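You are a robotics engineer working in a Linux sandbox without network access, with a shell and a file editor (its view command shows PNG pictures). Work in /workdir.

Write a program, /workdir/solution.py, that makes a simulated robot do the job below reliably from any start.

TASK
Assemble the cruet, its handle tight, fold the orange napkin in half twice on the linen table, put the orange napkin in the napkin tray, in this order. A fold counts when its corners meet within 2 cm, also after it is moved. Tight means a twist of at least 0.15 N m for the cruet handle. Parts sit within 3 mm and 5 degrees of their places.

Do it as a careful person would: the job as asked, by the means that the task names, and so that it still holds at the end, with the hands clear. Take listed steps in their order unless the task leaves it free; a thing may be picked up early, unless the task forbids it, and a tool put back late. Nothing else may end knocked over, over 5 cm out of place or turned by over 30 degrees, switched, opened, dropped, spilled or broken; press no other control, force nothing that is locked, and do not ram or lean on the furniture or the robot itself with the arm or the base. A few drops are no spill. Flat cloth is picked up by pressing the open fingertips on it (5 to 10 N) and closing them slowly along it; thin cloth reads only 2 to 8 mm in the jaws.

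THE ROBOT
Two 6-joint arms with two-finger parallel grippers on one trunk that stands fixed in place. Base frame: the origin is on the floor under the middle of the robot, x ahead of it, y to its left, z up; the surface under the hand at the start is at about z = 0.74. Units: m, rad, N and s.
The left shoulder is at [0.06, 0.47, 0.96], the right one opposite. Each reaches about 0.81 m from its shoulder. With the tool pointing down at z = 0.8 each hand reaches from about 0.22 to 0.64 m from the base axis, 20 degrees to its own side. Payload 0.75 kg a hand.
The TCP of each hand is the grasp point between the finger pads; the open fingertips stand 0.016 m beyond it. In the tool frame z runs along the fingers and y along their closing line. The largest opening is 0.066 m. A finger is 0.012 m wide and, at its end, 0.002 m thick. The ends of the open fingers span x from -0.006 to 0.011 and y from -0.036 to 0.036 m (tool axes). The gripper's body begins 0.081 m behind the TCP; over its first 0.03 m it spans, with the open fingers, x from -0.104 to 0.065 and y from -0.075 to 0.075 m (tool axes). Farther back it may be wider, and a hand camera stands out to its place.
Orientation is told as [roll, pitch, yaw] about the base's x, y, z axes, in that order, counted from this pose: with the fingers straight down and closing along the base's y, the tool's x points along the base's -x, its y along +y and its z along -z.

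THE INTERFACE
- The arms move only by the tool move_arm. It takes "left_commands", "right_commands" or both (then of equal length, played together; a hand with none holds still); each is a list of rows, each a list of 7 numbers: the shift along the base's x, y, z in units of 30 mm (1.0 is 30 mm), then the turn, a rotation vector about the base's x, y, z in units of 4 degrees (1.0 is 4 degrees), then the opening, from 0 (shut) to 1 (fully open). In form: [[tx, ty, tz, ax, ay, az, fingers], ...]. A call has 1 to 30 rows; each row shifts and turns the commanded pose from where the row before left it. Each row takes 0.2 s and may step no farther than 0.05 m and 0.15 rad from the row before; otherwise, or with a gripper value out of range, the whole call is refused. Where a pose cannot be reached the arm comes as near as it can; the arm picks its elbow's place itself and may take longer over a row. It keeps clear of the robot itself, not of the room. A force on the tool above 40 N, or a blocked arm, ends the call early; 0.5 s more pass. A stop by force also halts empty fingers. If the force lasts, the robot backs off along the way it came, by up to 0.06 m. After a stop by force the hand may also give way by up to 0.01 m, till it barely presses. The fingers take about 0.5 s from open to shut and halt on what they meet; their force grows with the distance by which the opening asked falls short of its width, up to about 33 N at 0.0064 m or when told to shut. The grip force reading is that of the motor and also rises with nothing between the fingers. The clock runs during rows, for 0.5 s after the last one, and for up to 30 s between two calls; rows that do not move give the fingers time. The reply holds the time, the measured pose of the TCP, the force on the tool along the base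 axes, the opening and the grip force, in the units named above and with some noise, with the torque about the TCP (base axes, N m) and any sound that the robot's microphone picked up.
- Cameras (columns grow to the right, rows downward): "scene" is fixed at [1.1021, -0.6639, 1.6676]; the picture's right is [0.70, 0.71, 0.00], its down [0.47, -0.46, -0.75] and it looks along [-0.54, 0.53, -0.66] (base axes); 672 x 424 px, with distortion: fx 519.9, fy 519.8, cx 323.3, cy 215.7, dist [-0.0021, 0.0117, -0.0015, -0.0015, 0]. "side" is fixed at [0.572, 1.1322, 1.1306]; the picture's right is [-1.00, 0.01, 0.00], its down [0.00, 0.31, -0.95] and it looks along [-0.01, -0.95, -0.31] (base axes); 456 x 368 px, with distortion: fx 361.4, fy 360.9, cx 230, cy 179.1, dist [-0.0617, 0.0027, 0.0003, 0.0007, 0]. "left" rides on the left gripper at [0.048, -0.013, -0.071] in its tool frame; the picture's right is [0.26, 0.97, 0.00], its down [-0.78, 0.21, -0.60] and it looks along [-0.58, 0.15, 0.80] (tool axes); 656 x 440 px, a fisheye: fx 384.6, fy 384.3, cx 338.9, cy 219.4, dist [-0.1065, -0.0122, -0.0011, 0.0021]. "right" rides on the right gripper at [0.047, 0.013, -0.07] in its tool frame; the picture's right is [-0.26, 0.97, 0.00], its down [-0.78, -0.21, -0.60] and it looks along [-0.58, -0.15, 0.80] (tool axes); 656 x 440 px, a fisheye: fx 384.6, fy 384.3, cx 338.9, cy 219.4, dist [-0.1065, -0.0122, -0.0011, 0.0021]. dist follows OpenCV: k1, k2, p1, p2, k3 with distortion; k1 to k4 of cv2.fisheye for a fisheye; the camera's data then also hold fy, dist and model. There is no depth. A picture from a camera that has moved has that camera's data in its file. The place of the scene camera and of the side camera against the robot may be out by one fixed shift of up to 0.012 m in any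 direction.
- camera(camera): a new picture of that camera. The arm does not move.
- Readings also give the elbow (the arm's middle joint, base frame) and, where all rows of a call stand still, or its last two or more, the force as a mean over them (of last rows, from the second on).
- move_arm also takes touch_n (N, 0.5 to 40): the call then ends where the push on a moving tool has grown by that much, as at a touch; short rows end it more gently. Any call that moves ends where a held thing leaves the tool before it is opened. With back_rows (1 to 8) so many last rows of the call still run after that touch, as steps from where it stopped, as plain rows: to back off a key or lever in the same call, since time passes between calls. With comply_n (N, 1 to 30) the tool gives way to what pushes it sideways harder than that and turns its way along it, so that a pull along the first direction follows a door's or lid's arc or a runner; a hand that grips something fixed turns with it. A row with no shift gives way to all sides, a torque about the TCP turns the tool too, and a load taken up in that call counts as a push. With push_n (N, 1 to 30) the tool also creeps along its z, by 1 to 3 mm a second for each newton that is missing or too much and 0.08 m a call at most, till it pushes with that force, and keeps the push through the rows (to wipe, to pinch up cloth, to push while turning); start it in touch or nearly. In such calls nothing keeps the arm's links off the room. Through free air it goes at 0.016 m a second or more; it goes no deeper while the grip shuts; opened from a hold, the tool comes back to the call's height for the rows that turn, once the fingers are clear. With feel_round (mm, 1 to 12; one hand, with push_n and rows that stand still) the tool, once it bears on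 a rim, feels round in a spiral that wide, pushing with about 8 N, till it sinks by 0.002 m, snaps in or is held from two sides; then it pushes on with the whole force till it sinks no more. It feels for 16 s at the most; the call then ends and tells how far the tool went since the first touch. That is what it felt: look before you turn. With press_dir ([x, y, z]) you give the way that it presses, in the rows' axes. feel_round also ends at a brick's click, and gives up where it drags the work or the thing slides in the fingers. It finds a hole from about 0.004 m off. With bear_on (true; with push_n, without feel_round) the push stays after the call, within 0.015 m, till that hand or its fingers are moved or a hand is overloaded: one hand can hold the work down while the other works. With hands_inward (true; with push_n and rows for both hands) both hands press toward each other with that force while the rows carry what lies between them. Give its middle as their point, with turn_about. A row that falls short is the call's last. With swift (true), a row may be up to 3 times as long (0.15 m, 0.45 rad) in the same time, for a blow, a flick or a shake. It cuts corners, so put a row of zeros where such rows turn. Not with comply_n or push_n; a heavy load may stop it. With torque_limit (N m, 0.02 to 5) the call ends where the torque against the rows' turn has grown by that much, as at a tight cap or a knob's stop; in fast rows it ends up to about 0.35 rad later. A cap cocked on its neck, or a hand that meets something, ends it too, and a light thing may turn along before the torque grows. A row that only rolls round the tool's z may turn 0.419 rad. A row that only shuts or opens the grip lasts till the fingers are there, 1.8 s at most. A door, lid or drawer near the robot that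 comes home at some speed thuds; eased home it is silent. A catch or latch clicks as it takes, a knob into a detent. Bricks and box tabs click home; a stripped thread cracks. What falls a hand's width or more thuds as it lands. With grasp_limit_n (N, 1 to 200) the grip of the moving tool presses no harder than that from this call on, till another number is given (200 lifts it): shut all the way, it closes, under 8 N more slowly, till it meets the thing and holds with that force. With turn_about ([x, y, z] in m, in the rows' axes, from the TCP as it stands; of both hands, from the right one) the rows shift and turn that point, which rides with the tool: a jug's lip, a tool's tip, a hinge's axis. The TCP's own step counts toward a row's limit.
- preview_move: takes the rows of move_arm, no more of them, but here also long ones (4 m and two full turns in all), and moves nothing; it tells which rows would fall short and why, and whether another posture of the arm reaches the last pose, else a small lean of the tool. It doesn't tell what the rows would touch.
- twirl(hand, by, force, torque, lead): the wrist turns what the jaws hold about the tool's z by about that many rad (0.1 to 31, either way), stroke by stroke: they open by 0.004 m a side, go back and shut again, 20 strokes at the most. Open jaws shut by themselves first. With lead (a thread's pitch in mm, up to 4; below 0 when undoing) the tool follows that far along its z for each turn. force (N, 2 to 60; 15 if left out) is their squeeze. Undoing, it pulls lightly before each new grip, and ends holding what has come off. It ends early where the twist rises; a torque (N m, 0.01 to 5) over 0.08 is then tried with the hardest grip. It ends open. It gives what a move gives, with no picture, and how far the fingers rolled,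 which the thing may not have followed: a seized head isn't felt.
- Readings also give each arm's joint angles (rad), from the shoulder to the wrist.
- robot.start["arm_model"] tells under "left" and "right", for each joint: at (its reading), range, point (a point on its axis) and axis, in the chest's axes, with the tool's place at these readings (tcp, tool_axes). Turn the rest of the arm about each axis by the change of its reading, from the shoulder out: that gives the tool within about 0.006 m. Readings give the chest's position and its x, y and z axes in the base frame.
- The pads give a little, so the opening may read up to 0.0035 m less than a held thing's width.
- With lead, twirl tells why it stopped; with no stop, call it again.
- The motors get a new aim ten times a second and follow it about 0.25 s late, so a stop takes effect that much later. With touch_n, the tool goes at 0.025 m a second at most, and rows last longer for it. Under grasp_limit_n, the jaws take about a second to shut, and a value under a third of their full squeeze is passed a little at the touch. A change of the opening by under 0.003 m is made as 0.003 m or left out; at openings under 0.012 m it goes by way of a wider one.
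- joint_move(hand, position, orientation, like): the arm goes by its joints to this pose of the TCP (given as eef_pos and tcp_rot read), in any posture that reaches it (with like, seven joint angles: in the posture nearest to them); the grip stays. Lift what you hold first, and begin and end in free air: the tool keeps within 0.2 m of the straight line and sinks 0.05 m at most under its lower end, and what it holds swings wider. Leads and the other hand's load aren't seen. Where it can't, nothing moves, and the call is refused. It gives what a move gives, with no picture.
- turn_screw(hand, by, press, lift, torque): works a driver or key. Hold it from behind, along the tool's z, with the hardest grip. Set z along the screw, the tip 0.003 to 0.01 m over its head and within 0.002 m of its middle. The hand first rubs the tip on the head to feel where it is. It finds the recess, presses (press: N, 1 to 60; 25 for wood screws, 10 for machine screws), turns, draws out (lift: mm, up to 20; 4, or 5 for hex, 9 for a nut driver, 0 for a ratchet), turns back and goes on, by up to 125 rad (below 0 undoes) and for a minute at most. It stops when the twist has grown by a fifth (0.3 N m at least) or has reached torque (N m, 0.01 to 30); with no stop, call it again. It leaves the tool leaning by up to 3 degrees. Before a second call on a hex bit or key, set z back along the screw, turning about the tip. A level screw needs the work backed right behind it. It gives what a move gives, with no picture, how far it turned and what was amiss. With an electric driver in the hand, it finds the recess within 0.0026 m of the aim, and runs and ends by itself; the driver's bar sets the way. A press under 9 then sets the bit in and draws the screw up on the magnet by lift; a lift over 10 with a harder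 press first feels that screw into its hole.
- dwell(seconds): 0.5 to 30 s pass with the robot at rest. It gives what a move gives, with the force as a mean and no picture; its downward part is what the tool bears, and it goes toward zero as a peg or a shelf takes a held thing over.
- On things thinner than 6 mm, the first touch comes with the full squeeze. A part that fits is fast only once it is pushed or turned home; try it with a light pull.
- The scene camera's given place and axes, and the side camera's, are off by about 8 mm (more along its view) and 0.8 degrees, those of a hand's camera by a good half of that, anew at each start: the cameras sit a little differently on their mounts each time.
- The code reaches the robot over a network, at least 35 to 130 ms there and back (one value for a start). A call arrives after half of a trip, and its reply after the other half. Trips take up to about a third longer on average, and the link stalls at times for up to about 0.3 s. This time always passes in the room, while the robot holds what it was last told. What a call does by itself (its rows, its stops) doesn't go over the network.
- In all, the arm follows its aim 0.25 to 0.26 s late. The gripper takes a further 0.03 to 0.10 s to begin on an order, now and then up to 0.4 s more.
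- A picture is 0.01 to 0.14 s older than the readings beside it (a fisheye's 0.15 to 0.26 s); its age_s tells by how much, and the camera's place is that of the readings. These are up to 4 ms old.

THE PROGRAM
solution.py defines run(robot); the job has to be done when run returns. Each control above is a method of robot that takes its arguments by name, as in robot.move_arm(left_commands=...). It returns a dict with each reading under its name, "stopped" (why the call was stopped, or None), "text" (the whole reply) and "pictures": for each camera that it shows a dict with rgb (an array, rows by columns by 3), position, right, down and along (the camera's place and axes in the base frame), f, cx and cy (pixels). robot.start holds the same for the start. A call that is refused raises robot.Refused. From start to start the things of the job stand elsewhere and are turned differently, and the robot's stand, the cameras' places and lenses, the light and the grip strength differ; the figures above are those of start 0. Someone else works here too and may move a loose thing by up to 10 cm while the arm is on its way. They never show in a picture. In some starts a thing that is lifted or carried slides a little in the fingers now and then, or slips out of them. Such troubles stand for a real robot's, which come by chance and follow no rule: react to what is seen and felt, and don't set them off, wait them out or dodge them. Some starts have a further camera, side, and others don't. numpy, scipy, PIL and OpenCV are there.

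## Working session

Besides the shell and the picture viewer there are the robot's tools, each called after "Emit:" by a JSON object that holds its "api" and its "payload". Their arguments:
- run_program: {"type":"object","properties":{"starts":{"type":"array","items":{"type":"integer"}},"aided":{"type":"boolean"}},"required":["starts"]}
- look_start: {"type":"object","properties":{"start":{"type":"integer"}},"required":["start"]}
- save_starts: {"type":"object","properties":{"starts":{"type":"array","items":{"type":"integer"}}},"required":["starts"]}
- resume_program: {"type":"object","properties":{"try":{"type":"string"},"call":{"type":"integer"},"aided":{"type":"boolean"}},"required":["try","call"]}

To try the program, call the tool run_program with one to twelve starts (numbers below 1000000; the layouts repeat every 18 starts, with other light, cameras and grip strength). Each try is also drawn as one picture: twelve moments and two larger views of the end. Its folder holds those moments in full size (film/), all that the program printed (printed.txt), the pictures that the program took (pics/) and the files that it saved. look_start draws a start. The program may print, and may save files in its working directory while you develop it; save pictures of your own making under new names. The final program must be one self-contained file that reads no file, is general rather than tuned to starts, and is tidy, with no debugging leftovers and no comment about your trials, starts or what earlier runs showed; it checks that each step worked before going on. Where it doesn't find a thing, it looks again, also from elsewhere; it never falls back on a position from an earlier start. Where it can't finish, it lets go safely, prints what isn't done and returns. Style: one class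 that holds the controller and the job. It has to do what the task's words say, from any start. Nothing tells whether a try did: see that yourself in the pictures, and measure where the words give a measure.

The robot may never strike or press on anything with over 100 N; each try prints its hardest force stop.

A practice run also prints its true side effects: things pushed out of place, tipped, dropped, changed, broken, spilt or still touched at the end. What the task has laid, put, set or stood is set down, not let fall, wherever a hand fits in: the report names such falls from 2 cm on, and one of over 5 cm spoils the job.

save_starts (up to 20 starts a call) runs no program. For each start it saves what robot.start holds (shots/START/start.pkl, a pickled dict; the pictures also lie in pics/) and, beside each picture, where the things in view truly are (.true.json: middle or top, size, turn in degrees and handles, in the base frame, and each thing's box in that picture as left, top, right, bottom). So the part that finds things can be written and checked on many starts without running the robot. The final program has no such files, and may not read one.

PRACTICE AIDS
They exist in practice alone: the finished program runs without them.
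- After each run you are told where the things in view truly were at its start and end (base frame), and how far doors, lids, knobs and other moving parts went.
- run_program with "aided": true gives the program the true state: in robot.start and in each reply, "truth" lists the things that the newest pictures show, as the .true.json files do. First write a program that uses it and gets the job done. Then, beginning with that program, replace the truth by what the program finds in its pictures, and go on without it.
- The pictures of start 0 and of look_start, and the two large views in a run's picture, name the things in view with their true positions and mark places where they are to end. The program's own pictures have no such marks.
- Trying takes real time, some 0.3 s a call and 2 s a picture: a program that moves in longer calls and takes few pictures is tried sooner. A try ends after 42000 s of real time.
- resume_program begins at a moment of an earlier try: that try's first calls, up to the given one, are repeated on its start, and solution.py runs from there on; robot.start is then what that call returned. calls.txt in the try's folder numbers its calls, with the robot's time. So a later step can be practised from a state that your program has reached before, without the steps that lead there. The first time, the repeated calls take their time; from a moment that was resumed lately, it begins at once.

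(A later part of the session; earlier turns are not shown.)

```bash
cd /workdir && wc -l src/*.py
```

```text
  106 src/10_head.py
  348 src/20_geom.py
  276 src/30_control.py
  129 src/40_see.py
   50 src/45_survey.py
  199 src/50_cruet.py
   28 src/60_napkin_see.py
  144 src/70_napkin.py
 1280 total
```

```bash
cd /workdir && cat src/10_head.py src/60_napkin_see.py src/70_napkin.py
```

```text
"""Assemble the cruet, fold the orange napkin twice and lay it in the napkin tray."""
from types import SimpleNamespace as Record

import cv2
import numpy as np
from scipy.optimize import least_squares
from scipy.spatial.transform import Rotation

HANDS = ("left", "right")
UP = np.array([0.0, 0.0, 1.0])
UPRIGHT = np.eye(3)
FINGERS_DOWN = np.diag([-1.0, 1.0, -1.0])
JOINTS = [0, 1, 3, 4, 5, 6]           # the readings that belong to real joints
OPENING = 0.066
TIP = 0.016                           # fingertips beyond the TCP
TIPS = np.array([0.0033, 0, TIP])     # their middle, in the tool frame
TABLE_Z = 0.74
TRAY_Z = TABLE_Z + 0.004              # floor of the cruet tray
CLOTH_Z = TABLE_Z + 0.001
SIDE = {"left": 1, "right": -1}

# A joint rests off its aim by its sag and its friction; both grow with gravity's lever (m).
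SAG = np.array([0.0, 0.026, 0.018, 0.063, 0.040, 0.0])
FRICTION = np.array([0.0045, 0.001, 0.0, 0.0033, 0.0024, 0.0057])
FRICTION_BY_LEVER = np.array([0.0, 0.0154, 0.028, 0.058, 0.018, 0.0])

# How far an arm may be from its model (joints, shift, base tilt, turn of its camera), and the scene camera.
ARM_DOUBT = np.r_[np.radians([1.2, 0.5, 0.5, 3, 3, 3]), [0.004] * 3, np.radians([0.3, 0.3, 0.4, 0.4, 0.4])]
SCENE_DOUBT = np.r_[[0.01] * 3, [0.012] * 3]

# How far a thing's place (3) and turn (3) may be from where it is expected.
ROUGH = [0.02, 0.02, 0.01, 0.06, 0.06, 0.2]
STANDING = [0.01, 0.01, 0.0015, 0.002, 0.002, 0.1]
GRIPPED = [0.005, 0.001, 0.005, 0.004, 0.04, 0.001]

# Merits of a match between a shape and a picture.
LIKELY, SURE = 0.45, 0.6
NO_MATCH = Record(merit=0.0)

# Straight edges of a finger's silhouette and two convex blocks that cover it:
# tool frame, y counted outward from the pad.
FINGER_EDGES = np.array([[(15.48, 17.39, -20), (8.2, 1.69, 16)],
                         [(7.5, 0.07, 15.86), (-1, 0.07, 15.86)],
                         [(-1.62, 0.07, 15.86), (-15.74, 3.94, -25)]]) / 1000
FINGER_BLOCKS = np.array([
    [(8.5, 0, 16), (-2, 0, 16), (8.5, 2, 16), (-2, 2, 16),
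     (20, 5, -42), (20, 28, -42), (-22, 5, -42), (-22, 28, -42)],
    [(-22, 5, -42), (-22, 30, -42), (28, 6, -45), (28, 32, -45),
     (28, 7, -64), (28, 32, -64), (-32, 8, -70), (-32, 45, -70)]]) / 1000


def turned_shape(solids, circles, rims=()):
    """A thing made of upright tubes (x, y, inner r, outer r, z0, z1) with circular edges (x, y, r, z)."""
    return Record(solids=np.array(solids) / 1000, circles=np.array([*rims, *circles]) / 1000, rims=len(rims))


def pot_shape(r):
    return turned_shape([(0, 0, 0, r, 0, 46), (0, 0, 0, 0.8 * r, 52, 58)],
                        [(0, 0, 0.8 * r, 58), (0, 0, 0.8 * r, 52), (0, 0, r, 46), (0, 0, r, 1.3)])


# grip_z: height of the fingertips on the part; seat: its place on the stand (m).
PARTS = {
    "column": Record(shape=turned_shape([(0, 0, 0, 10.3, 0, 55)], [(0, 0, 10.3, 55), (0, 0, 3.1, 55), (0, 0, 10.3, 0)]),
                     radius=0.0103, height=0.055, grip_z=0.02, seat=np.array([0, 0, 0.012]), colour="brown"),
    "handle": Record(shape=turned_shape([(0, 0, 0, 12.5, 20, 35.7), (0, 0, 0, 11, 0, 10.5), (0, 0, 0, 9, 36, 39)],
                                        [(0, 0, 12.5, 35.7), (0, 0, 12.5, 20), (0, 0, 11, 10.5), (0, 0, 11, 0)]),
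                     radius=0.0125, height=0.041, grip_z=0.007, seat=np.array([0, 0, 0.067]), colour="gold"),
    "mustard": Record(shape=pot_shape(23.9), radius=0.024, height=0.062, grip_z=0.02,
                      seat=np.array([-0.0333, -0.0333, 0.012]), colour="gold"),
    "oregano": Record(shape=pot_shape(18.4), radius=0.0185, height=0.062, grip_z=0.02,
                      seat=np.array([-0.0333, 0.0333, 0.012]), colour="green"),
    "pepper": Record(shape=pot_shape(20.9), radius=0.021, height=0.062, grip_z=0.02,
                     seat=np.array([0.0333, 0.0333, 0.012]), colour="black"),
    "salt": Record(shape=pot_shape(16), radius=0.016, height=0.062, grip_z=0.02,
                   seat=np.array([0.0333, -0.0333, 0.012]), colour="white"),
}
POTS = ("mustard", "oregano", "pepper", "salt")
RINGS = [(*PARTS[name].seat[:2] * 1000, PARTS[name].radius * 1000 + 4) for name in POTS]
RING_Z = 0.024
ROD_Z = 0.078
THREAD_Z = 0.070
CLEAR_Z = TRAY_Z + ROD_Z + 0.013      # above all of the cruet but its fitted handle
STAND_RADIUS = 0.0764
STROKE = 4.4                          # of the wrist when it screws the handle on
TIGHT = 0.25                          # twist to reach, with a margin for the noise of its reading
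STAND = turned_shape(
    [(0, 0, 0, 76.4, 9, 12), (0, 0, 0, 2.8, 12, 76)] + [(x, y, r - 3.5, r, 12, 24) for x, y, r in RINGS],
    [(0, 0, 76.4, 12.3)] + [(x, y, r - inset, z) for x, y, r in RINGS for inset, z in ((3.5, 24), (0, 12.3), (3.5, 12))],
    [(x, y, r, 24) for x, y, r in RINGS])
PINCH = 0.056                         # opening of the fingers that take up cloth
BITE = 0.047                          # of this, the part that lies over the cloth
RELEASE = 0.04                        # height at which a pinched hem has room to spring open
FOLD_YAW = 0.85                       # the way in which both folds are laid, ahead and toward the tray
RIM, RIM_Z = 0.23, TABLE_Z + 0.03     # the napkin tray's rim

# Paths of the fingertips (ahead, height): from the line on which a hanging cloth is to land, and from the tray's middle.
LAYING = ((-0.04, 0.345), (-0.03, 0.32), (0.045, 0.28), (0.105, 0.25), (0.17, 0.175), (0.125, 0.135))
DRAGGING = ((-0.19, 0.03), (-0.12, 0.085), (-0.03, 0.075), (0.065, 0.025))
BRASS = np.array([0.3, 0.7, -0.8])    # colour weights under which a ring's rim stands out


class Unfinished(Exception):
    """A step that could not be done."""


    # ---- Seeing the napkin and its tray ----

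    def stand_back(self, ahead=0.3, aside=0.24):
        self.move({hand: self.tips_at(hand, np.array([ahead, aside * SIDE[hand], TABLE_Z + 0.23]),
                                      pointing_down(-0.9 * SIDE[hand])) for hand in HANDS}, step=0.04)

    def overviews(self):
        """Pictures of the table from all cameras, with the hands somewhere else each time."""
        for spot in ((0.3, 0.24), (0.26, 0.4), (0.4, 0.45)):
            self.stand_back(*spot)
            yield [self.look(camera) for camera in ("scene", *HANDS)]

    def find_napkin(self, facing=0.0):
        for views in self.overviews():
            napkin = cloth_outline(views, facing)
            if napkin:
                return napkin
        raise Unfinished("the napkin is not to be seen")

    def find_tray(self):
        """The middle of the napkin tray's rim and the way across it that leads to the left."""
        for spot, yaw in (((0.45, 0.3), 0.0), ((0.45, 0.3), -1.57), ((0.45, 0.45), 0.0), ((0.6, 0.3), 0.0)):
            self.move({"left": viewpoint(at_height(spot, TABLE_Z), 0.25, yaw, 0.13)}, step=0.04)
            tray = square_rim([self.look("scene"), self.look("left")], at_height(spot, RIM_Z))
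            if tray:
                return tray
        raise Unfinished("the napkin tray is not to be seen")

    # ---- Folding the napkin ----

    def bite_pose(self, hand, bite, height, opening=PINCH):
        """The pose with one finger over the cloth and the other, a little lower, out toward its edge."""
        spot = bite.edge + bite.inset * bite.along + (BITE - opening / 2) * bite.inward + height * UP
        tilt = np.interp(opening, [0, PINCH], [0.07, 0.02]) * np.cross(bite.inward, UP)
        return self.tips_at(hand, spot, turn(tilt) @ pointing_down(heading(bite.along), bite.lean))

    def press(self, hand, pose):
        """Go down from a pose until the fingertips press with about 7 N; returns the place that they are kept from."""
        self.settle(hand, pose, TIPS, 0.0015)
        level, depth = self.tips(hand)[2], 0.012
        for _ in range(4):
            self.lower(hand, depth, step=0.004)
            level -= depth
            depth = 0.0045 - (self.tips(hand)[2] - level)
            if depth < 0.0008:
                break
        return at_height(self.tips(hand), level)

    def hover(self, bites):
        for hand in bites:
            self.arms[hand].opening = PINCH
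        poses = {hand: self.bite_pose(hand, bite, 0.0) for hand, bite in bites.items()}
        self.move(*[{hand: (place + rise * UP - 0.04 * tool[:, 2], tool) for hand, (place, tool) in poses.items()}
                    for rise in (0.09, 0.015)], step=0.035)

    def pinch(self, bites):
        """Press the fingertips down and close them with the inner one at rest, so that the outer scoops the edge up."""
        self.move({hand: self.bite_pose(hand, bite, 0.014) for hand, bite in bites.items()}, step=0.015)
        paths, openings = {}, np.linspace(PINCH, 0, 9)
        for hand, bite in bites.items():
            place, tool = self.bite_pose(hand, bite, 0.009)
            give = 0.003 * (bite.inward - bearing(heading(place - self.arms[hand].true.points[0])))
            shift = self.press(hand, (place, tool)) - place - tool @ TIPS + give
            paths[hand] = [(place + shift, tool)
                           for place, tool in (self.bite_pose(hand, bite, 0.009, opening) for opening in openings)]
        self.follow(paths, rest=5, openings=openings)

    def holds_cloth(self, hands):
        return all(0.0012 < self.width(hand) < 0.012 for hand in hands)

    def let_go(self, hands):
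        """Open the fingers and draw them up out of the cloth."""
        self.set_opening(hands, 0.06)
        self.move({hand: (self.pose(hand)[0] + 0.07 * UP, self.pose(hand)[1]) for hand in hands}, step=0.02)

    def draw_ahead(self, napkin, distance):
        """Slide the open napkin away from the robot under the fingertips."""
        tool, paths = pointing_down(0.0), {}
        spots = {hand: napkin.corners.mean(0) + [0.02, 0.12 * SIDE[hand], 0] for hand in HANDS}
        self.set_opening(HANDS, 0.015, rows=1)
        self.move(*[{hand: self.tips_at(hand, spots[hand] + rise * UP, tool) for hand in HANDS} for rise in (0.1, 0.02)])
        for hand in HANDS:
            start = self.press(hand, self.tips_at(hand, spots[hand] + 0.009 * UP, tool))
            paths[hand] = [self.tips_at(hand, start + [x, 0, 0], tool) for x in np.arange(0, distance + 0.008, 0.008)]
        self.follow(paths)
        self.move({hand: self.tips_at(hand, self.tips(hand) + 0.08 * UP, tool) for hand in HANDS})

    def hem_poses(self, hem, ahead, height):
        """Poses that hold a hem with the fingertips ahead of the line from hem.corner to the left."""
        way, left = bearing(hem.yaw), bearing(hem.yaw + np.pi / 2)
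        return {hand: self.tips_at(hand, at_height(hem.corner + ahead * way + aside * left, TABLE_Z + height),
                                   pointing_down(heading(-SIDE[hand] * left), hem.lean), left)
                for hand, aside in zip(HANDS, (hem.length - hem.inset, hem.inset))}

    def take_hem(self, napkin, inset, lean):
        """Take up the napkin's near hem by both corners, with all its layers; returns the hem, or None."""
        way, left = bearing(napkin.yaw), bearing(napkin.yaw + np.pi / 2)
        bites = {hand: Record(edge=corner, inward=way, along=-SIDE[hand] * left, inset=inset, lean=lean)
                 for hand, corner in zip(HANDS, napkin.corners)}
        self.hover(bites)
        for hand, bite in bites.items():
            bite.edge = cloth_corner(self.look(hand), bite.edge, [way, bite.along], 0.04)
            if bite.edge is None:
                return None
        self.pinch(bites)
        span = bites["left"].edge - bites["right"].edge
        hem = Record(corner=bites["right"].edge, yaw=heading(span) - np.pi / 2, length=norm(span), inset=inset, lean=lean)
        self.move(self.hem_poses(hem, BITE, 0.05), step=0.012)
        if self.holds_cloth(HANDS) and all(self.is_bare(hand, bite) for hand, bite in bites.items()):
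            return hem
        self.move(self.hem_poses(hem, BITE, RELEASE), step=0.012)
        self.let_go(HANDS)
        return None

    def is_bare(self, hand, bite):
        """Whether no layer has stayed on the table under a lifted corner."""
        patch = level_grid(bite.edge + 0.016 * bite.along + (BITE - 0.012) * bite.inward, 0.007, 0.001)
        return cloth_votes(self.look(hand), patch).mean() < 0.3

    def aim_hem(self, hem, radius):
        """Let the hem's line be that of the opposite hem, as the hands see it lying on the table."""
        way, left = bearing(hem.yaw), bearing(hem.yaw + np.pi / 2)
        expected = {"left": hem.corner + hem.length * left, "right": hem.corner}
        seen = {hand: cloth_corner(self.look(hand), expected[hand], [way, -SIDE[hand] * left], radius) for hand in HANDS}
        if seen["right"] is not None:
            hem.corner = seen["right"]
        if seen["left"] is not None:
            hem.yaw = heading(seen["left"] - hem.corner) - np.pi / 2

    def lay_folded(self, hem, middle):
        """Hang the cloth from its hem, lay its lower half down and bring the upper half back over it."""
        lifting = [self.hem_poses(hem, BITE + 0.02, height) for height in (0.15, LAYING[0][1])]
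        hem.yaw, hem.corner = FOLD_YAW, at_height(middle, CLOTH_Z) - hem.length / 2 * bearing(FOLD_YAW + np.pi / 2)
        self.move(*lifting, self.hem_poses(hem, *LAYING[0]), step=0.02, rest=10)
        self.move(*[self.hem_poses(hem, *point) for point in LAYING[1:]], step=0.012)
        self.aim_hem(hem, 0.06)
        self.move(self.hem_poses(hem, BITE + 0.04, 0.095), self.hem_poses(hem, BITE + 0.01, 0.055), step=0.015)
        self.aim_hem(hem, 0.04)
        self.move(self.hem_poses(hem, BITE, RELEASE), step=0.012)
        self.let_go(HANDS)

    def fold_napkin(self):
        napkin = self.find_napkin()
        if napkin.corners[:, 0].min() < 0.245:
            self.draw_ahead(napkin, 0.27 - napkin.corners[:, 0].min())
        for facing, inset, lean, middle in ((0.0, 0.012, 0.0, (0.405, -0.08)), (FOLD_YAW - np.pi / 2, 0.017, 0.4, (0.34, -0.1))):
            for _ in range(4):
                hem = self.take_hem(self.find_napkin(facing), inset, lean)
                if hem:
                    self.lay_folded(hem, middle)
                    break
            else:
                raise Unfinished("the napkin's corners could not be taken up")

    # ---- Putting the napkin away ----

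    def drag_to_tray(self, napkin, tray):
        """Scoop up the middle of the last fold and draw the napkin by it over the tray's rim."""
        bite = Record(edge=napkin.corners[2:].mean(0), inward=-bearing(napkin.yaw), along=bearing(napkin.yaw - np.pi / 2),
                      inset=0.0, lean=0.0)
        self.hover({"left": bite})
        self.pinch({"left": bite})
        self.move({"left": self.bite_pose("left", bite, 0.02, 0.0)}, step=0.012)
        if self.holds_cloth(["left"]):
            tool = pointing_down(tray.yaw - np.pi / 2)
            self.move(*[{"left": self.tips_at("left", at_height(tray.middle + ahead * bearing(tray.yaw), TABLE_Z + height), tool)}
                        for ahead, height in DRAGGING], step=0.012)
        self.let_go(["left"])

    def put_napkin_away(self):
        tray = self.find_tray()
        self.drag_to_tray(self.find_napkin(FOLD_YAW), tray)
```

```bash
cd /workdir && cat src/30_control.py src/45_survey.py
```

```text
class Job:
    """The controller of both arms and the steps of the job."""

    def __init__(self, robot):
        self.robot = robot
        self.reading = robot.start
        self.arms = {hand: self.arm_record(hand) for hand in HANDS}
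        self.stand = None             # pose of the cruet stand
        self.places = {}              # foot of each part where it was last seen
        self.handled = set()          # the parts that have been in the hand
        self.seated = set()           # the parts that are on the stand
        self.sightings = []           # views with the pixels of landmarks in them
        self.marks = {}               # where each landmark lies
        self.scene_error = np.zeros(6)
        self.held = None              # pose of the part in the right hand, in the tool frame

    # ---- Arms ----

    def arm_record(self, hand):
        start = self.robot.start
        model, chest = start["arm_model"][hand], np.array(start["chest position"])
        chain = Record(rest=np.array(model["at"])[JOINTS], points=np.array(model["point"])[JOINTS] + chest,
                       axes=unit(np.array(model["axis"])[JOINTS]), tcp=np.array(model["tcp"]) + chest,
                       tool=turn(turn_vector(np.array(model["tool_axes"]).T)))
        arm = Record(read=chain, true=chain, skew=np.zeros(3), senses=np.zeros(6), aim=self.read_pose(hand),
                     opening=OPENING, ranges=np.array(model["range"])[JOINTS])
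        picture = start["pictures"][hand]
        tcp, tool = arm.aim
        arm.mount = (tool.T @ (picture["position"] - tcp), tool.T @ self.camera_axes(picture))
        return arm

    def read_pose(self, hand):
        return (np.array(self.reading[hand + "_eef_pos"]),
                Rotation.from_euler("xyz", self.reading[hand + "_tcp_rot"]).as_matrix() @ FINGERS_DOWN)

    def angles(self, hand):
        return inverse(self.arms[hand].read, self.read_pose(hand), np.array(self.reading[hand + "_joint angles"])[JOINTS])

    def pose(self, hand):
        """Where the tool truly is."""
        return forward(self.arms[hand].true, self.angles(hand))[:2]

    def tips(self, hand):
        place, tool = self.pose(hand)
        return place + tool @ TIPS

    def reaches(self, hand, pose):
        arm = self.arms[hand]
        if overreach(arm.true, pose, 0.98).any():
            return False
        angles = inverse(arm.true, pose, self.angles(hand))
        return np.minimum(angles - arm.ranges[:, 0], arm.ranges[:, 1] - angles).min() > 0.025

    def tips_at(self, hand, place, tool, axis=None):
        """The pose with the fingertips at a place; to reach it the tool leans about an axis, or its closing line."""
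        axis = tool[:, 1] if axis is None else axis
        tools = [turn(lean * axis) @ tool for lean in sorted(np.arange(-35, 36) * 0.04, key=abs)]
        poses = [(place - leaning @ TIPS, leaning) for leaning in tools if leaning[2, 2] < -0.7]
        return next((pose for pose in poses if self.reaches(hand, pose)),
                    min(poses, key=lambda pose: norm(overreach(self.arms[hand].true, pose, 0.9))))

    def width(self, hand):
        return self.reading[hand + "_grip_width"]

    def upward_force(self, hand):
        return self.reading.get(hand + "_mean force", self.reading[hand + "_wrist_force"])[2]

    def send(self, aims, **options):
        """Play commanded poses, one a row, in as many calls as it takes; returns why it stopped early, if it did."""
        for first in range(0, max(map(len, aims.values())), 30):
            stopped = self.play({hand: poses[first:first + 30] for hand, poses in aims.items()}, **options)
            if stopped:
                return stopped
        return None

    def play(self, aims, openings=(), **options):
        """One call of move_arm, keeping track of the pose and the opening that each hand is left aiming at."""
        passed = {hand: [self.arms[hand].aim] for hand in aims}
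        for hand, poses in aims.items():
            arm, rows = self.arms[hand], []
            for row, (place, tool) in enumerate(poses):
                arm.opening = openings[row] if row < len(openings) else arm.opening
                shift, spin = place - arm.aim[0], turn_vector(tool @ arm.aim[1].T)
                shift, spin = shift / max(1, norm(shift) / 0.049), spin / max(1, norm(spin) / 0.148)
                rows.append([*map(float, shift / 0.03), *map(float, spin / np.radians(4)), float(arm.opening / OPENING)])
                arm.aim = arm.aim[0] + shift, turn(spin) @ arm.aim[1]
                passed[hand].append(arm.aim)
            options[hand + "_commands"] = rows
        self.reading = self.robot.move_arm(**options)
        stopped = self.reading["stopped"]
        for hand in aims:
            arm, (place, tool) = self.arms[hand], self.read_pose(hand)
            if stopped and "row's line" in stopped:
                row = int(stopped.split("row ")[1].split()[0])
                start, end = passed[hand][row - 1:row + 1]
                way = unit(end[0] - start[0]) * (norm(end[0] - start[0]) > 1e-6)
                arm.aim = end[0] + way * ((place - end[0]) @ way), end[1]
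            elif stopped:
                arm.aim = place, tool
        return stopped

    def follow(self, paths, rest=1, **options):
        """Lead the hands through true poses, one a row, with their joints' sag and friction made up for."""
        aims = {}
        for hand, path in paths.items():
            arm, angles, aims[hand] = self.arms[hand], self.angles(hand), []
            for pose in path:
                wanted = inverse(arm.true, pose, angles)
                arm.senses = np.clip(arm.senses + (wanted - angles) / 0.001, -1, 1)
                angles = wanted
                aims[hand].append(forward(arm.read, angles + joint_lead(arm.read, angles, arm.senses))[:2])
            aims[hand] += aims[hand][-1:] * rest
        return self.send(aims, **options)

    def move(self, *goals, step=0.025, **options):
        """Move in straight lines through goals, each a dict of a true pose for every hand that takes part."""
        paths = {hand: [self.pose(hand)] for hand in goals[0]}
        for goal in goals:
            count = max(max(norm(goal[hand][0] - path[-1][0]) / step,
                            norm(turn_vector(goal[hand][1] @ path[-1][1].T)) / 0.11) for hand, path in paths.items())
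            for hand, path in paths.items():
                path += between(path[-1], goal[hand], int(count) + 1)
        return self.follow({hand: path[1:] for hand, path in paths.items()}, **options)

    def settle(self, hand, pose, point, within=0.0006):
        """Come down on a pose in the same way again and again, aiming off by the last miss of a point of the tool."""
        arm, (place, axes) = self.arms[hand], pose
        angles = inverse(arm.true, pose, self.angles(hand))
        arm.senses = np.where(inverse(arm.true, (place - 0.01 * UP, axes), angles) < angles, -1.0, 1.0)
        for attempt in range(8):
            angles = inverse(arm.true, (place, axes), angles)
            back = angles + joint_lead(arm.read, angles, -arm.senses) - 0.006 * arm.senses
            ahead = angles + joint_lead(arm.read, angles, arm.senses)
            self.send({hand: [forward(arm.read, back + (ahead - back) * t)[:2] for t in (0, 0, 0.6, 0.85, 1, 1)]})
            tcp, tool = self.pose(hand)
            miss = pose[0] - tcp + (pose[1] - tool) @ point
            if norm(miss * [1, 1, 0.3]) < within + 0.00005 * attempt:
                break
            place = place + miss / min(attempt + 1.3, 3)

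    def lower(self, hand, depth, step=0.002, **options):
        """Shift the aim truly straight down, so that the joints keep their lead."""
        arm = self.arms[hand]
        aim = inverse(arm.read, arm.aim, self.angles(hand))
        tcp, tool = forward(arm.true, aim)[:2]
        path = between((tcp, tool), (tcp - depth * UP, tool), min(int(abs(depth) / step) + 1, 29))
        return self.send({hand: [forward(arm.read, inverse(arm.true, pose, aim))[:2] for pose in path + path[-1:]]},
                         **options)

    def roll(self, hand, angle, step, **options):
        """Turn the wrist alone, clockwise as the tool sees it."""
        place, tool = self.arms[hand].aim
        turns = np.linspace(0, angle, int(abs(angle) / step) + 2)[1:]
        return self.send({hand: [(place, tool @ turn(UP * a)) for a in turns]}, **options)

    def relax(self, hand):
        """Take the lead for friction out of the aim, so that the arm stays put when shaken."""
        arm, angles = self.arms[hand], self.angles(hand)
        arm.senses = np.zeros(6)
        self.send({hand: [forward(arm.read, angles + joint_lead(arm.read, angles, arm.senses))[:2]]})

    def stay(self, hands, rows, **options):
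        return self.send({hand: [self.arms[hand].aim] * rows for hand in hands}, **options)

    def set_opening(self, hands, opening, rows=3, **options):
        for hand in hands:
            self.arms[hand].opening = min(opening, OPENING)
        return self.stay(hands, rows, **options)

    def reset_aim(self, hand):
        """In free air, give the arm an absolute aim, so that the commanded pose is known exactly."""
        place, tool = self.read_pose(hand)
        place = place + 0.01 * UP
        try:
            self.reading = self.robot.joint_move(hand=hand, position=place.tolist(),
                                                 orientation=list(self.reading[hand + "_tcp_rot"]),
                                                 like=list(self.reading[hand + "_joint angles"]))
        except self.robot.Refused:
            return
        self.arms[hand].aim = place, tool

    # ---- Cameras ----

    @staticmethod
    def camera_axes(picture):
        return turn(turn_vector(np.array([picture["right"], picture["down"], picture["along"]]).T))

    def look(self, camera):
        """A new picture with its camera's true pose and a mask of the pixels that show the room."""
        picture = self.robot.camera(camera=camera)["pictures"][camera]
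        rgb = np.asarray(picture["rgb"], np.float32)
        view = Record(camera=camera, rgb=rgb, image=cv2.GaussianBlur(255 * (rgb / 255) ** 0.75, (0, 0), 0.7),
                      focal=np.array([picture["f"], picture.get("fy", picture["f"])]),
                      centre=np.array([picture["cx"], picture["cy"]]), dist=np.array(picture.get("dist", [0.0] * 5)),
                      fisheye=picture.get("model") == "fisheye",
                      given=(np.array(picture["position"]), self.camera_axes(picture)))
        free = np.zeros(rgb.shape[:2], np.float32)
        free[1:-1, 1:-1] = 1
        if camera in HANDS:
            view.angles = self.angles(camera)
            view.place, view.axes = self.arms[camera].mount
            for side in (-1, 1):
                for block in (FINGER_BLOCKS + [0, self.width(camera) / 2, 0]) * [1, side, 1]:
                    cloud = np.linspace(block[:, None], block[None], 6).reshape(-1, 3)
                    cv2.fillConvexPoly(free, cv2.convexHull(project(view, cloud).astype(np.int32)), 0)
        view.free = cv2.erode(free, np.ones((7, 7)))
        return self.located(view)

    def located(self, view):
        """The view with its camera's pose as the calibration now has it."""
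        if view.camera in HANDS:
            arm = self.arms[view.camera]
            tcp, tool = forward(arm.true, view.angles)[:2]
            skewed = tool @ turn(arm.skew)
            view.place, view.axes = tcp + TIP * tool[:, 2] + skewed @ (arm.mount[0] - TIP * UP), skewed @ arm.mount[1]
        else:
            view.place, view.axes = view.given[0] + self.scene_error[:3], turn(self.scene_error[3:]) @ view.given[1]
        return view

    def calibrate_camera(self, hand):
        """Find the hand camera's place on the tool from the dark fingers' edges; returns the share that fits."""
        arm, view = self.arms[hand], self.look(hand)
        view.place, view.axes = arm.mount
        points, tangents = [], []
        for side in (-1, 1):
            for start, end in (FINGER_EDGES + [0, self.width(hand) / 2, 0]) * [1, side, 1]:
                points.append(np.linspace(start, end, 22)[1:-1])
                tangents.append(np.tile((end - start) * side, (20, 1)))
        points, tangents = np.vstack(points), np.vstack(tangents)
        normals = edge_normals(view, points, tangents)[1]
        ticks = np.arange(-0.016, 0.0161, 0.001)
        shifts = np.stack(np.meshgrid(ticks, ticks[4:-4], ticks), -1).reshape(-1, 1, 3)
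        pixels = project(view, points[::3] - shifts)
        light = np.log(cv2.GaussianBlur(view.rgb.max(2), (0, 0), 1.5) + 20)
        contrast = sample(light, pixels + 4 * normals[::3]) - sample(light, pixels - 4 * normals[::3])
        shift = shifts[np.clip(contrast, -0.8, 0.8).sum(1).argmax(), 0]
        for reach in (6, 3, 2):
            pixels, normals = edge_normals(view, points - shift, tangents)
            offsets, strength = find_edges(view.image, pixels, normals, reach, np.full((len(pixels), 3), -0.5))
            targets, good = pixels + normals * offsets[:, None], strength > 10
            fit = least_squares(lambda s: ((project(view, points - s) - targets) * normals).sum(1) * good, shift,
                                loss="soft_l1", f_scale=0.4, x_scale=0.001)
            shift = fit.x
        share = np.mean(good & (np.abs(fit.fun) < 1.2))
        if share > 0.6:
            arm.mount = arm.mount[0] + shift, arm.mount[1]
        return share

    def note_marks(self, view, marks):
        """Keep the pixels at which a view shows landmarks."""
        if marks:
            self.marks.update(marks)
            self.sightings.append((view, list(marks), project(view, list(marks.values()))))

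    def calibrate_arms(self):
        """Fit the arms' and cameras' errors to all landmarks seen; returns the share of sightings that agree."""
        doubt, names = np.r_[ARM_DOUBT, ARM_DOUBT, SCENE_DOUBT], list(self.marks)

        def misses(values):
            *arm_errors, self.scene_error = np.split(values[:len(doubt)] * doubt, [len(ARM_DOUBT), -6])
            for arm, errors in zip(self.arms.values(), arm_errors):
                arm.true, arm.skew = with_errors(arm.read, errors), errors[-3:]
            for name, place in zip(names, values[len(doubt):].reshape(-1, 2) / 100):
                self.marks[name] = at_height(place, self.marks[name][2])
            return np.concatenate([(project(self.located(view), [self.marks[name] for name in seen]) - pixels).ravel()
                                   for view, seen, pixels in self.sightings])

        def costs(values, scale):
            miss = misses(values)
            return np.r_[2 * np.sign(miss) * scale * np.sqrt(np.log1p((miss / scale) ** 2)), values[:len(doubt)]]

        values = np.r_[np.zeros(len(doubt)), np.ravel([self.marks[name][:2] for name in names]) * 100]
        for scale in (20.0, 1.5):
            values = least_squares(costs, values, args=(scale,), max_nfev=25).x
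        return np.mean(np.abs(misses(values)) < 2)

    def find_stand(self, spread):
        """Look for the cruet stand from where the right hand is, then from above the right half of the table."""
        for spot in (None, (0.42, -0.35), (0.3, -0.25), (0.3, -0.5), (0.55, -0.45), (0.52, -0.2)):
            if spot:
                self.move({"right": (at_height(spot, TABLE_Z + 0.27), FINGERS_DOWN)}, step=0.04)
            view = self.look("right")
            fit = self.search_stand(view, view.place + 0.13 * bearing(heading(view.axes[:, 2])), spread)
            if fit.support > 0.6:
                return fit
        raise Unfinished("the cruet stand is not to be seen")

    def sight_marks(self, camera, stand, corners):
        """Take a picture and note the napkin's corners and the stand's rings in it."""
        view, marks = self.look(camera), {}
        for index, corner in enumerate(corners):
            corner = cloth_corner(view, corner, inward_ways(corners, index), 0.07)
            if corner is not None:
                marks[index] = corner
        if norm(view.place - stand) < 0.33:
            fit = self.search_stand(view, stand, ROUGH)
            if fit.support > 0.6 and fit.count > 250:
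                for name in POTS:
                    ray = fit.place + fit.axes @ at_height(PARTS[name].seat, RING_Z) - view.place
                    marks[name] = view.place + ray * (TRAY_Z + RING_Z - view.place[2]) / ray[2]
        self.note_marks(view, marks)

    def survey(self):
        """Look at the stand and the napkin from several sides, to learn where the hands and cameras truly are."""
        for hand in HANDS:
            self.reset_aim(hand)
        uncalibrated = set(HANDS)
        for _ in range(3):
            self.sightings, self.marks = [], {}
            stand, corners = self.find_stand(ROUGH).place, (cloth_outline([self.look("scene")], 0.0) or self.find_napkin()).corners
            near, left, right = (corners[0] + corners[1]) / 2, (corners[0] + corners[3]) / 2, corners[1:3].mean(0)
            self.sight_marks("scene", stand, corners)
            for stations in (((near, 0.23, 0.0, 0.02), (stand, 0.14, 0.0, 0.05)),
                             ((corners[0], 0.12, -0.8, 0.05), (stand, 0.14, -1.2, 0.05)),
                             ((left, 0.23, -1.57, 0.04), (stand, 0.14, 1.2, 0.05)),
                             ((corners[3], 0.12, -0.8, 0.08), (right, 0.23, 1.57, 0.04)),
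                             ((left, 0.2, 0.0, 0.17), (corners[1], 0.16, 0.8, 0.05)),
                             ((corners[0], 0.25, -0.8, 0.02), (stand, 0.22, 0.2, 0.15))):
                self.move({hand: viewpoint(*station) for hand, station in zip(HANDS, stations)}, step=0.04)
                uncalibrated = {hand for hand in sorted(uncalibrated) if self.calibrate_camera(hand) < 0.85}
                for hand in HANDS:
                    self.sight_marks(hand, stand, corners)
            if self.calibrate_arms() > 0.9 and all(name in self.marks for name in POTS):
                return
        raise Unfinished("the cameras' views do not agree")
```

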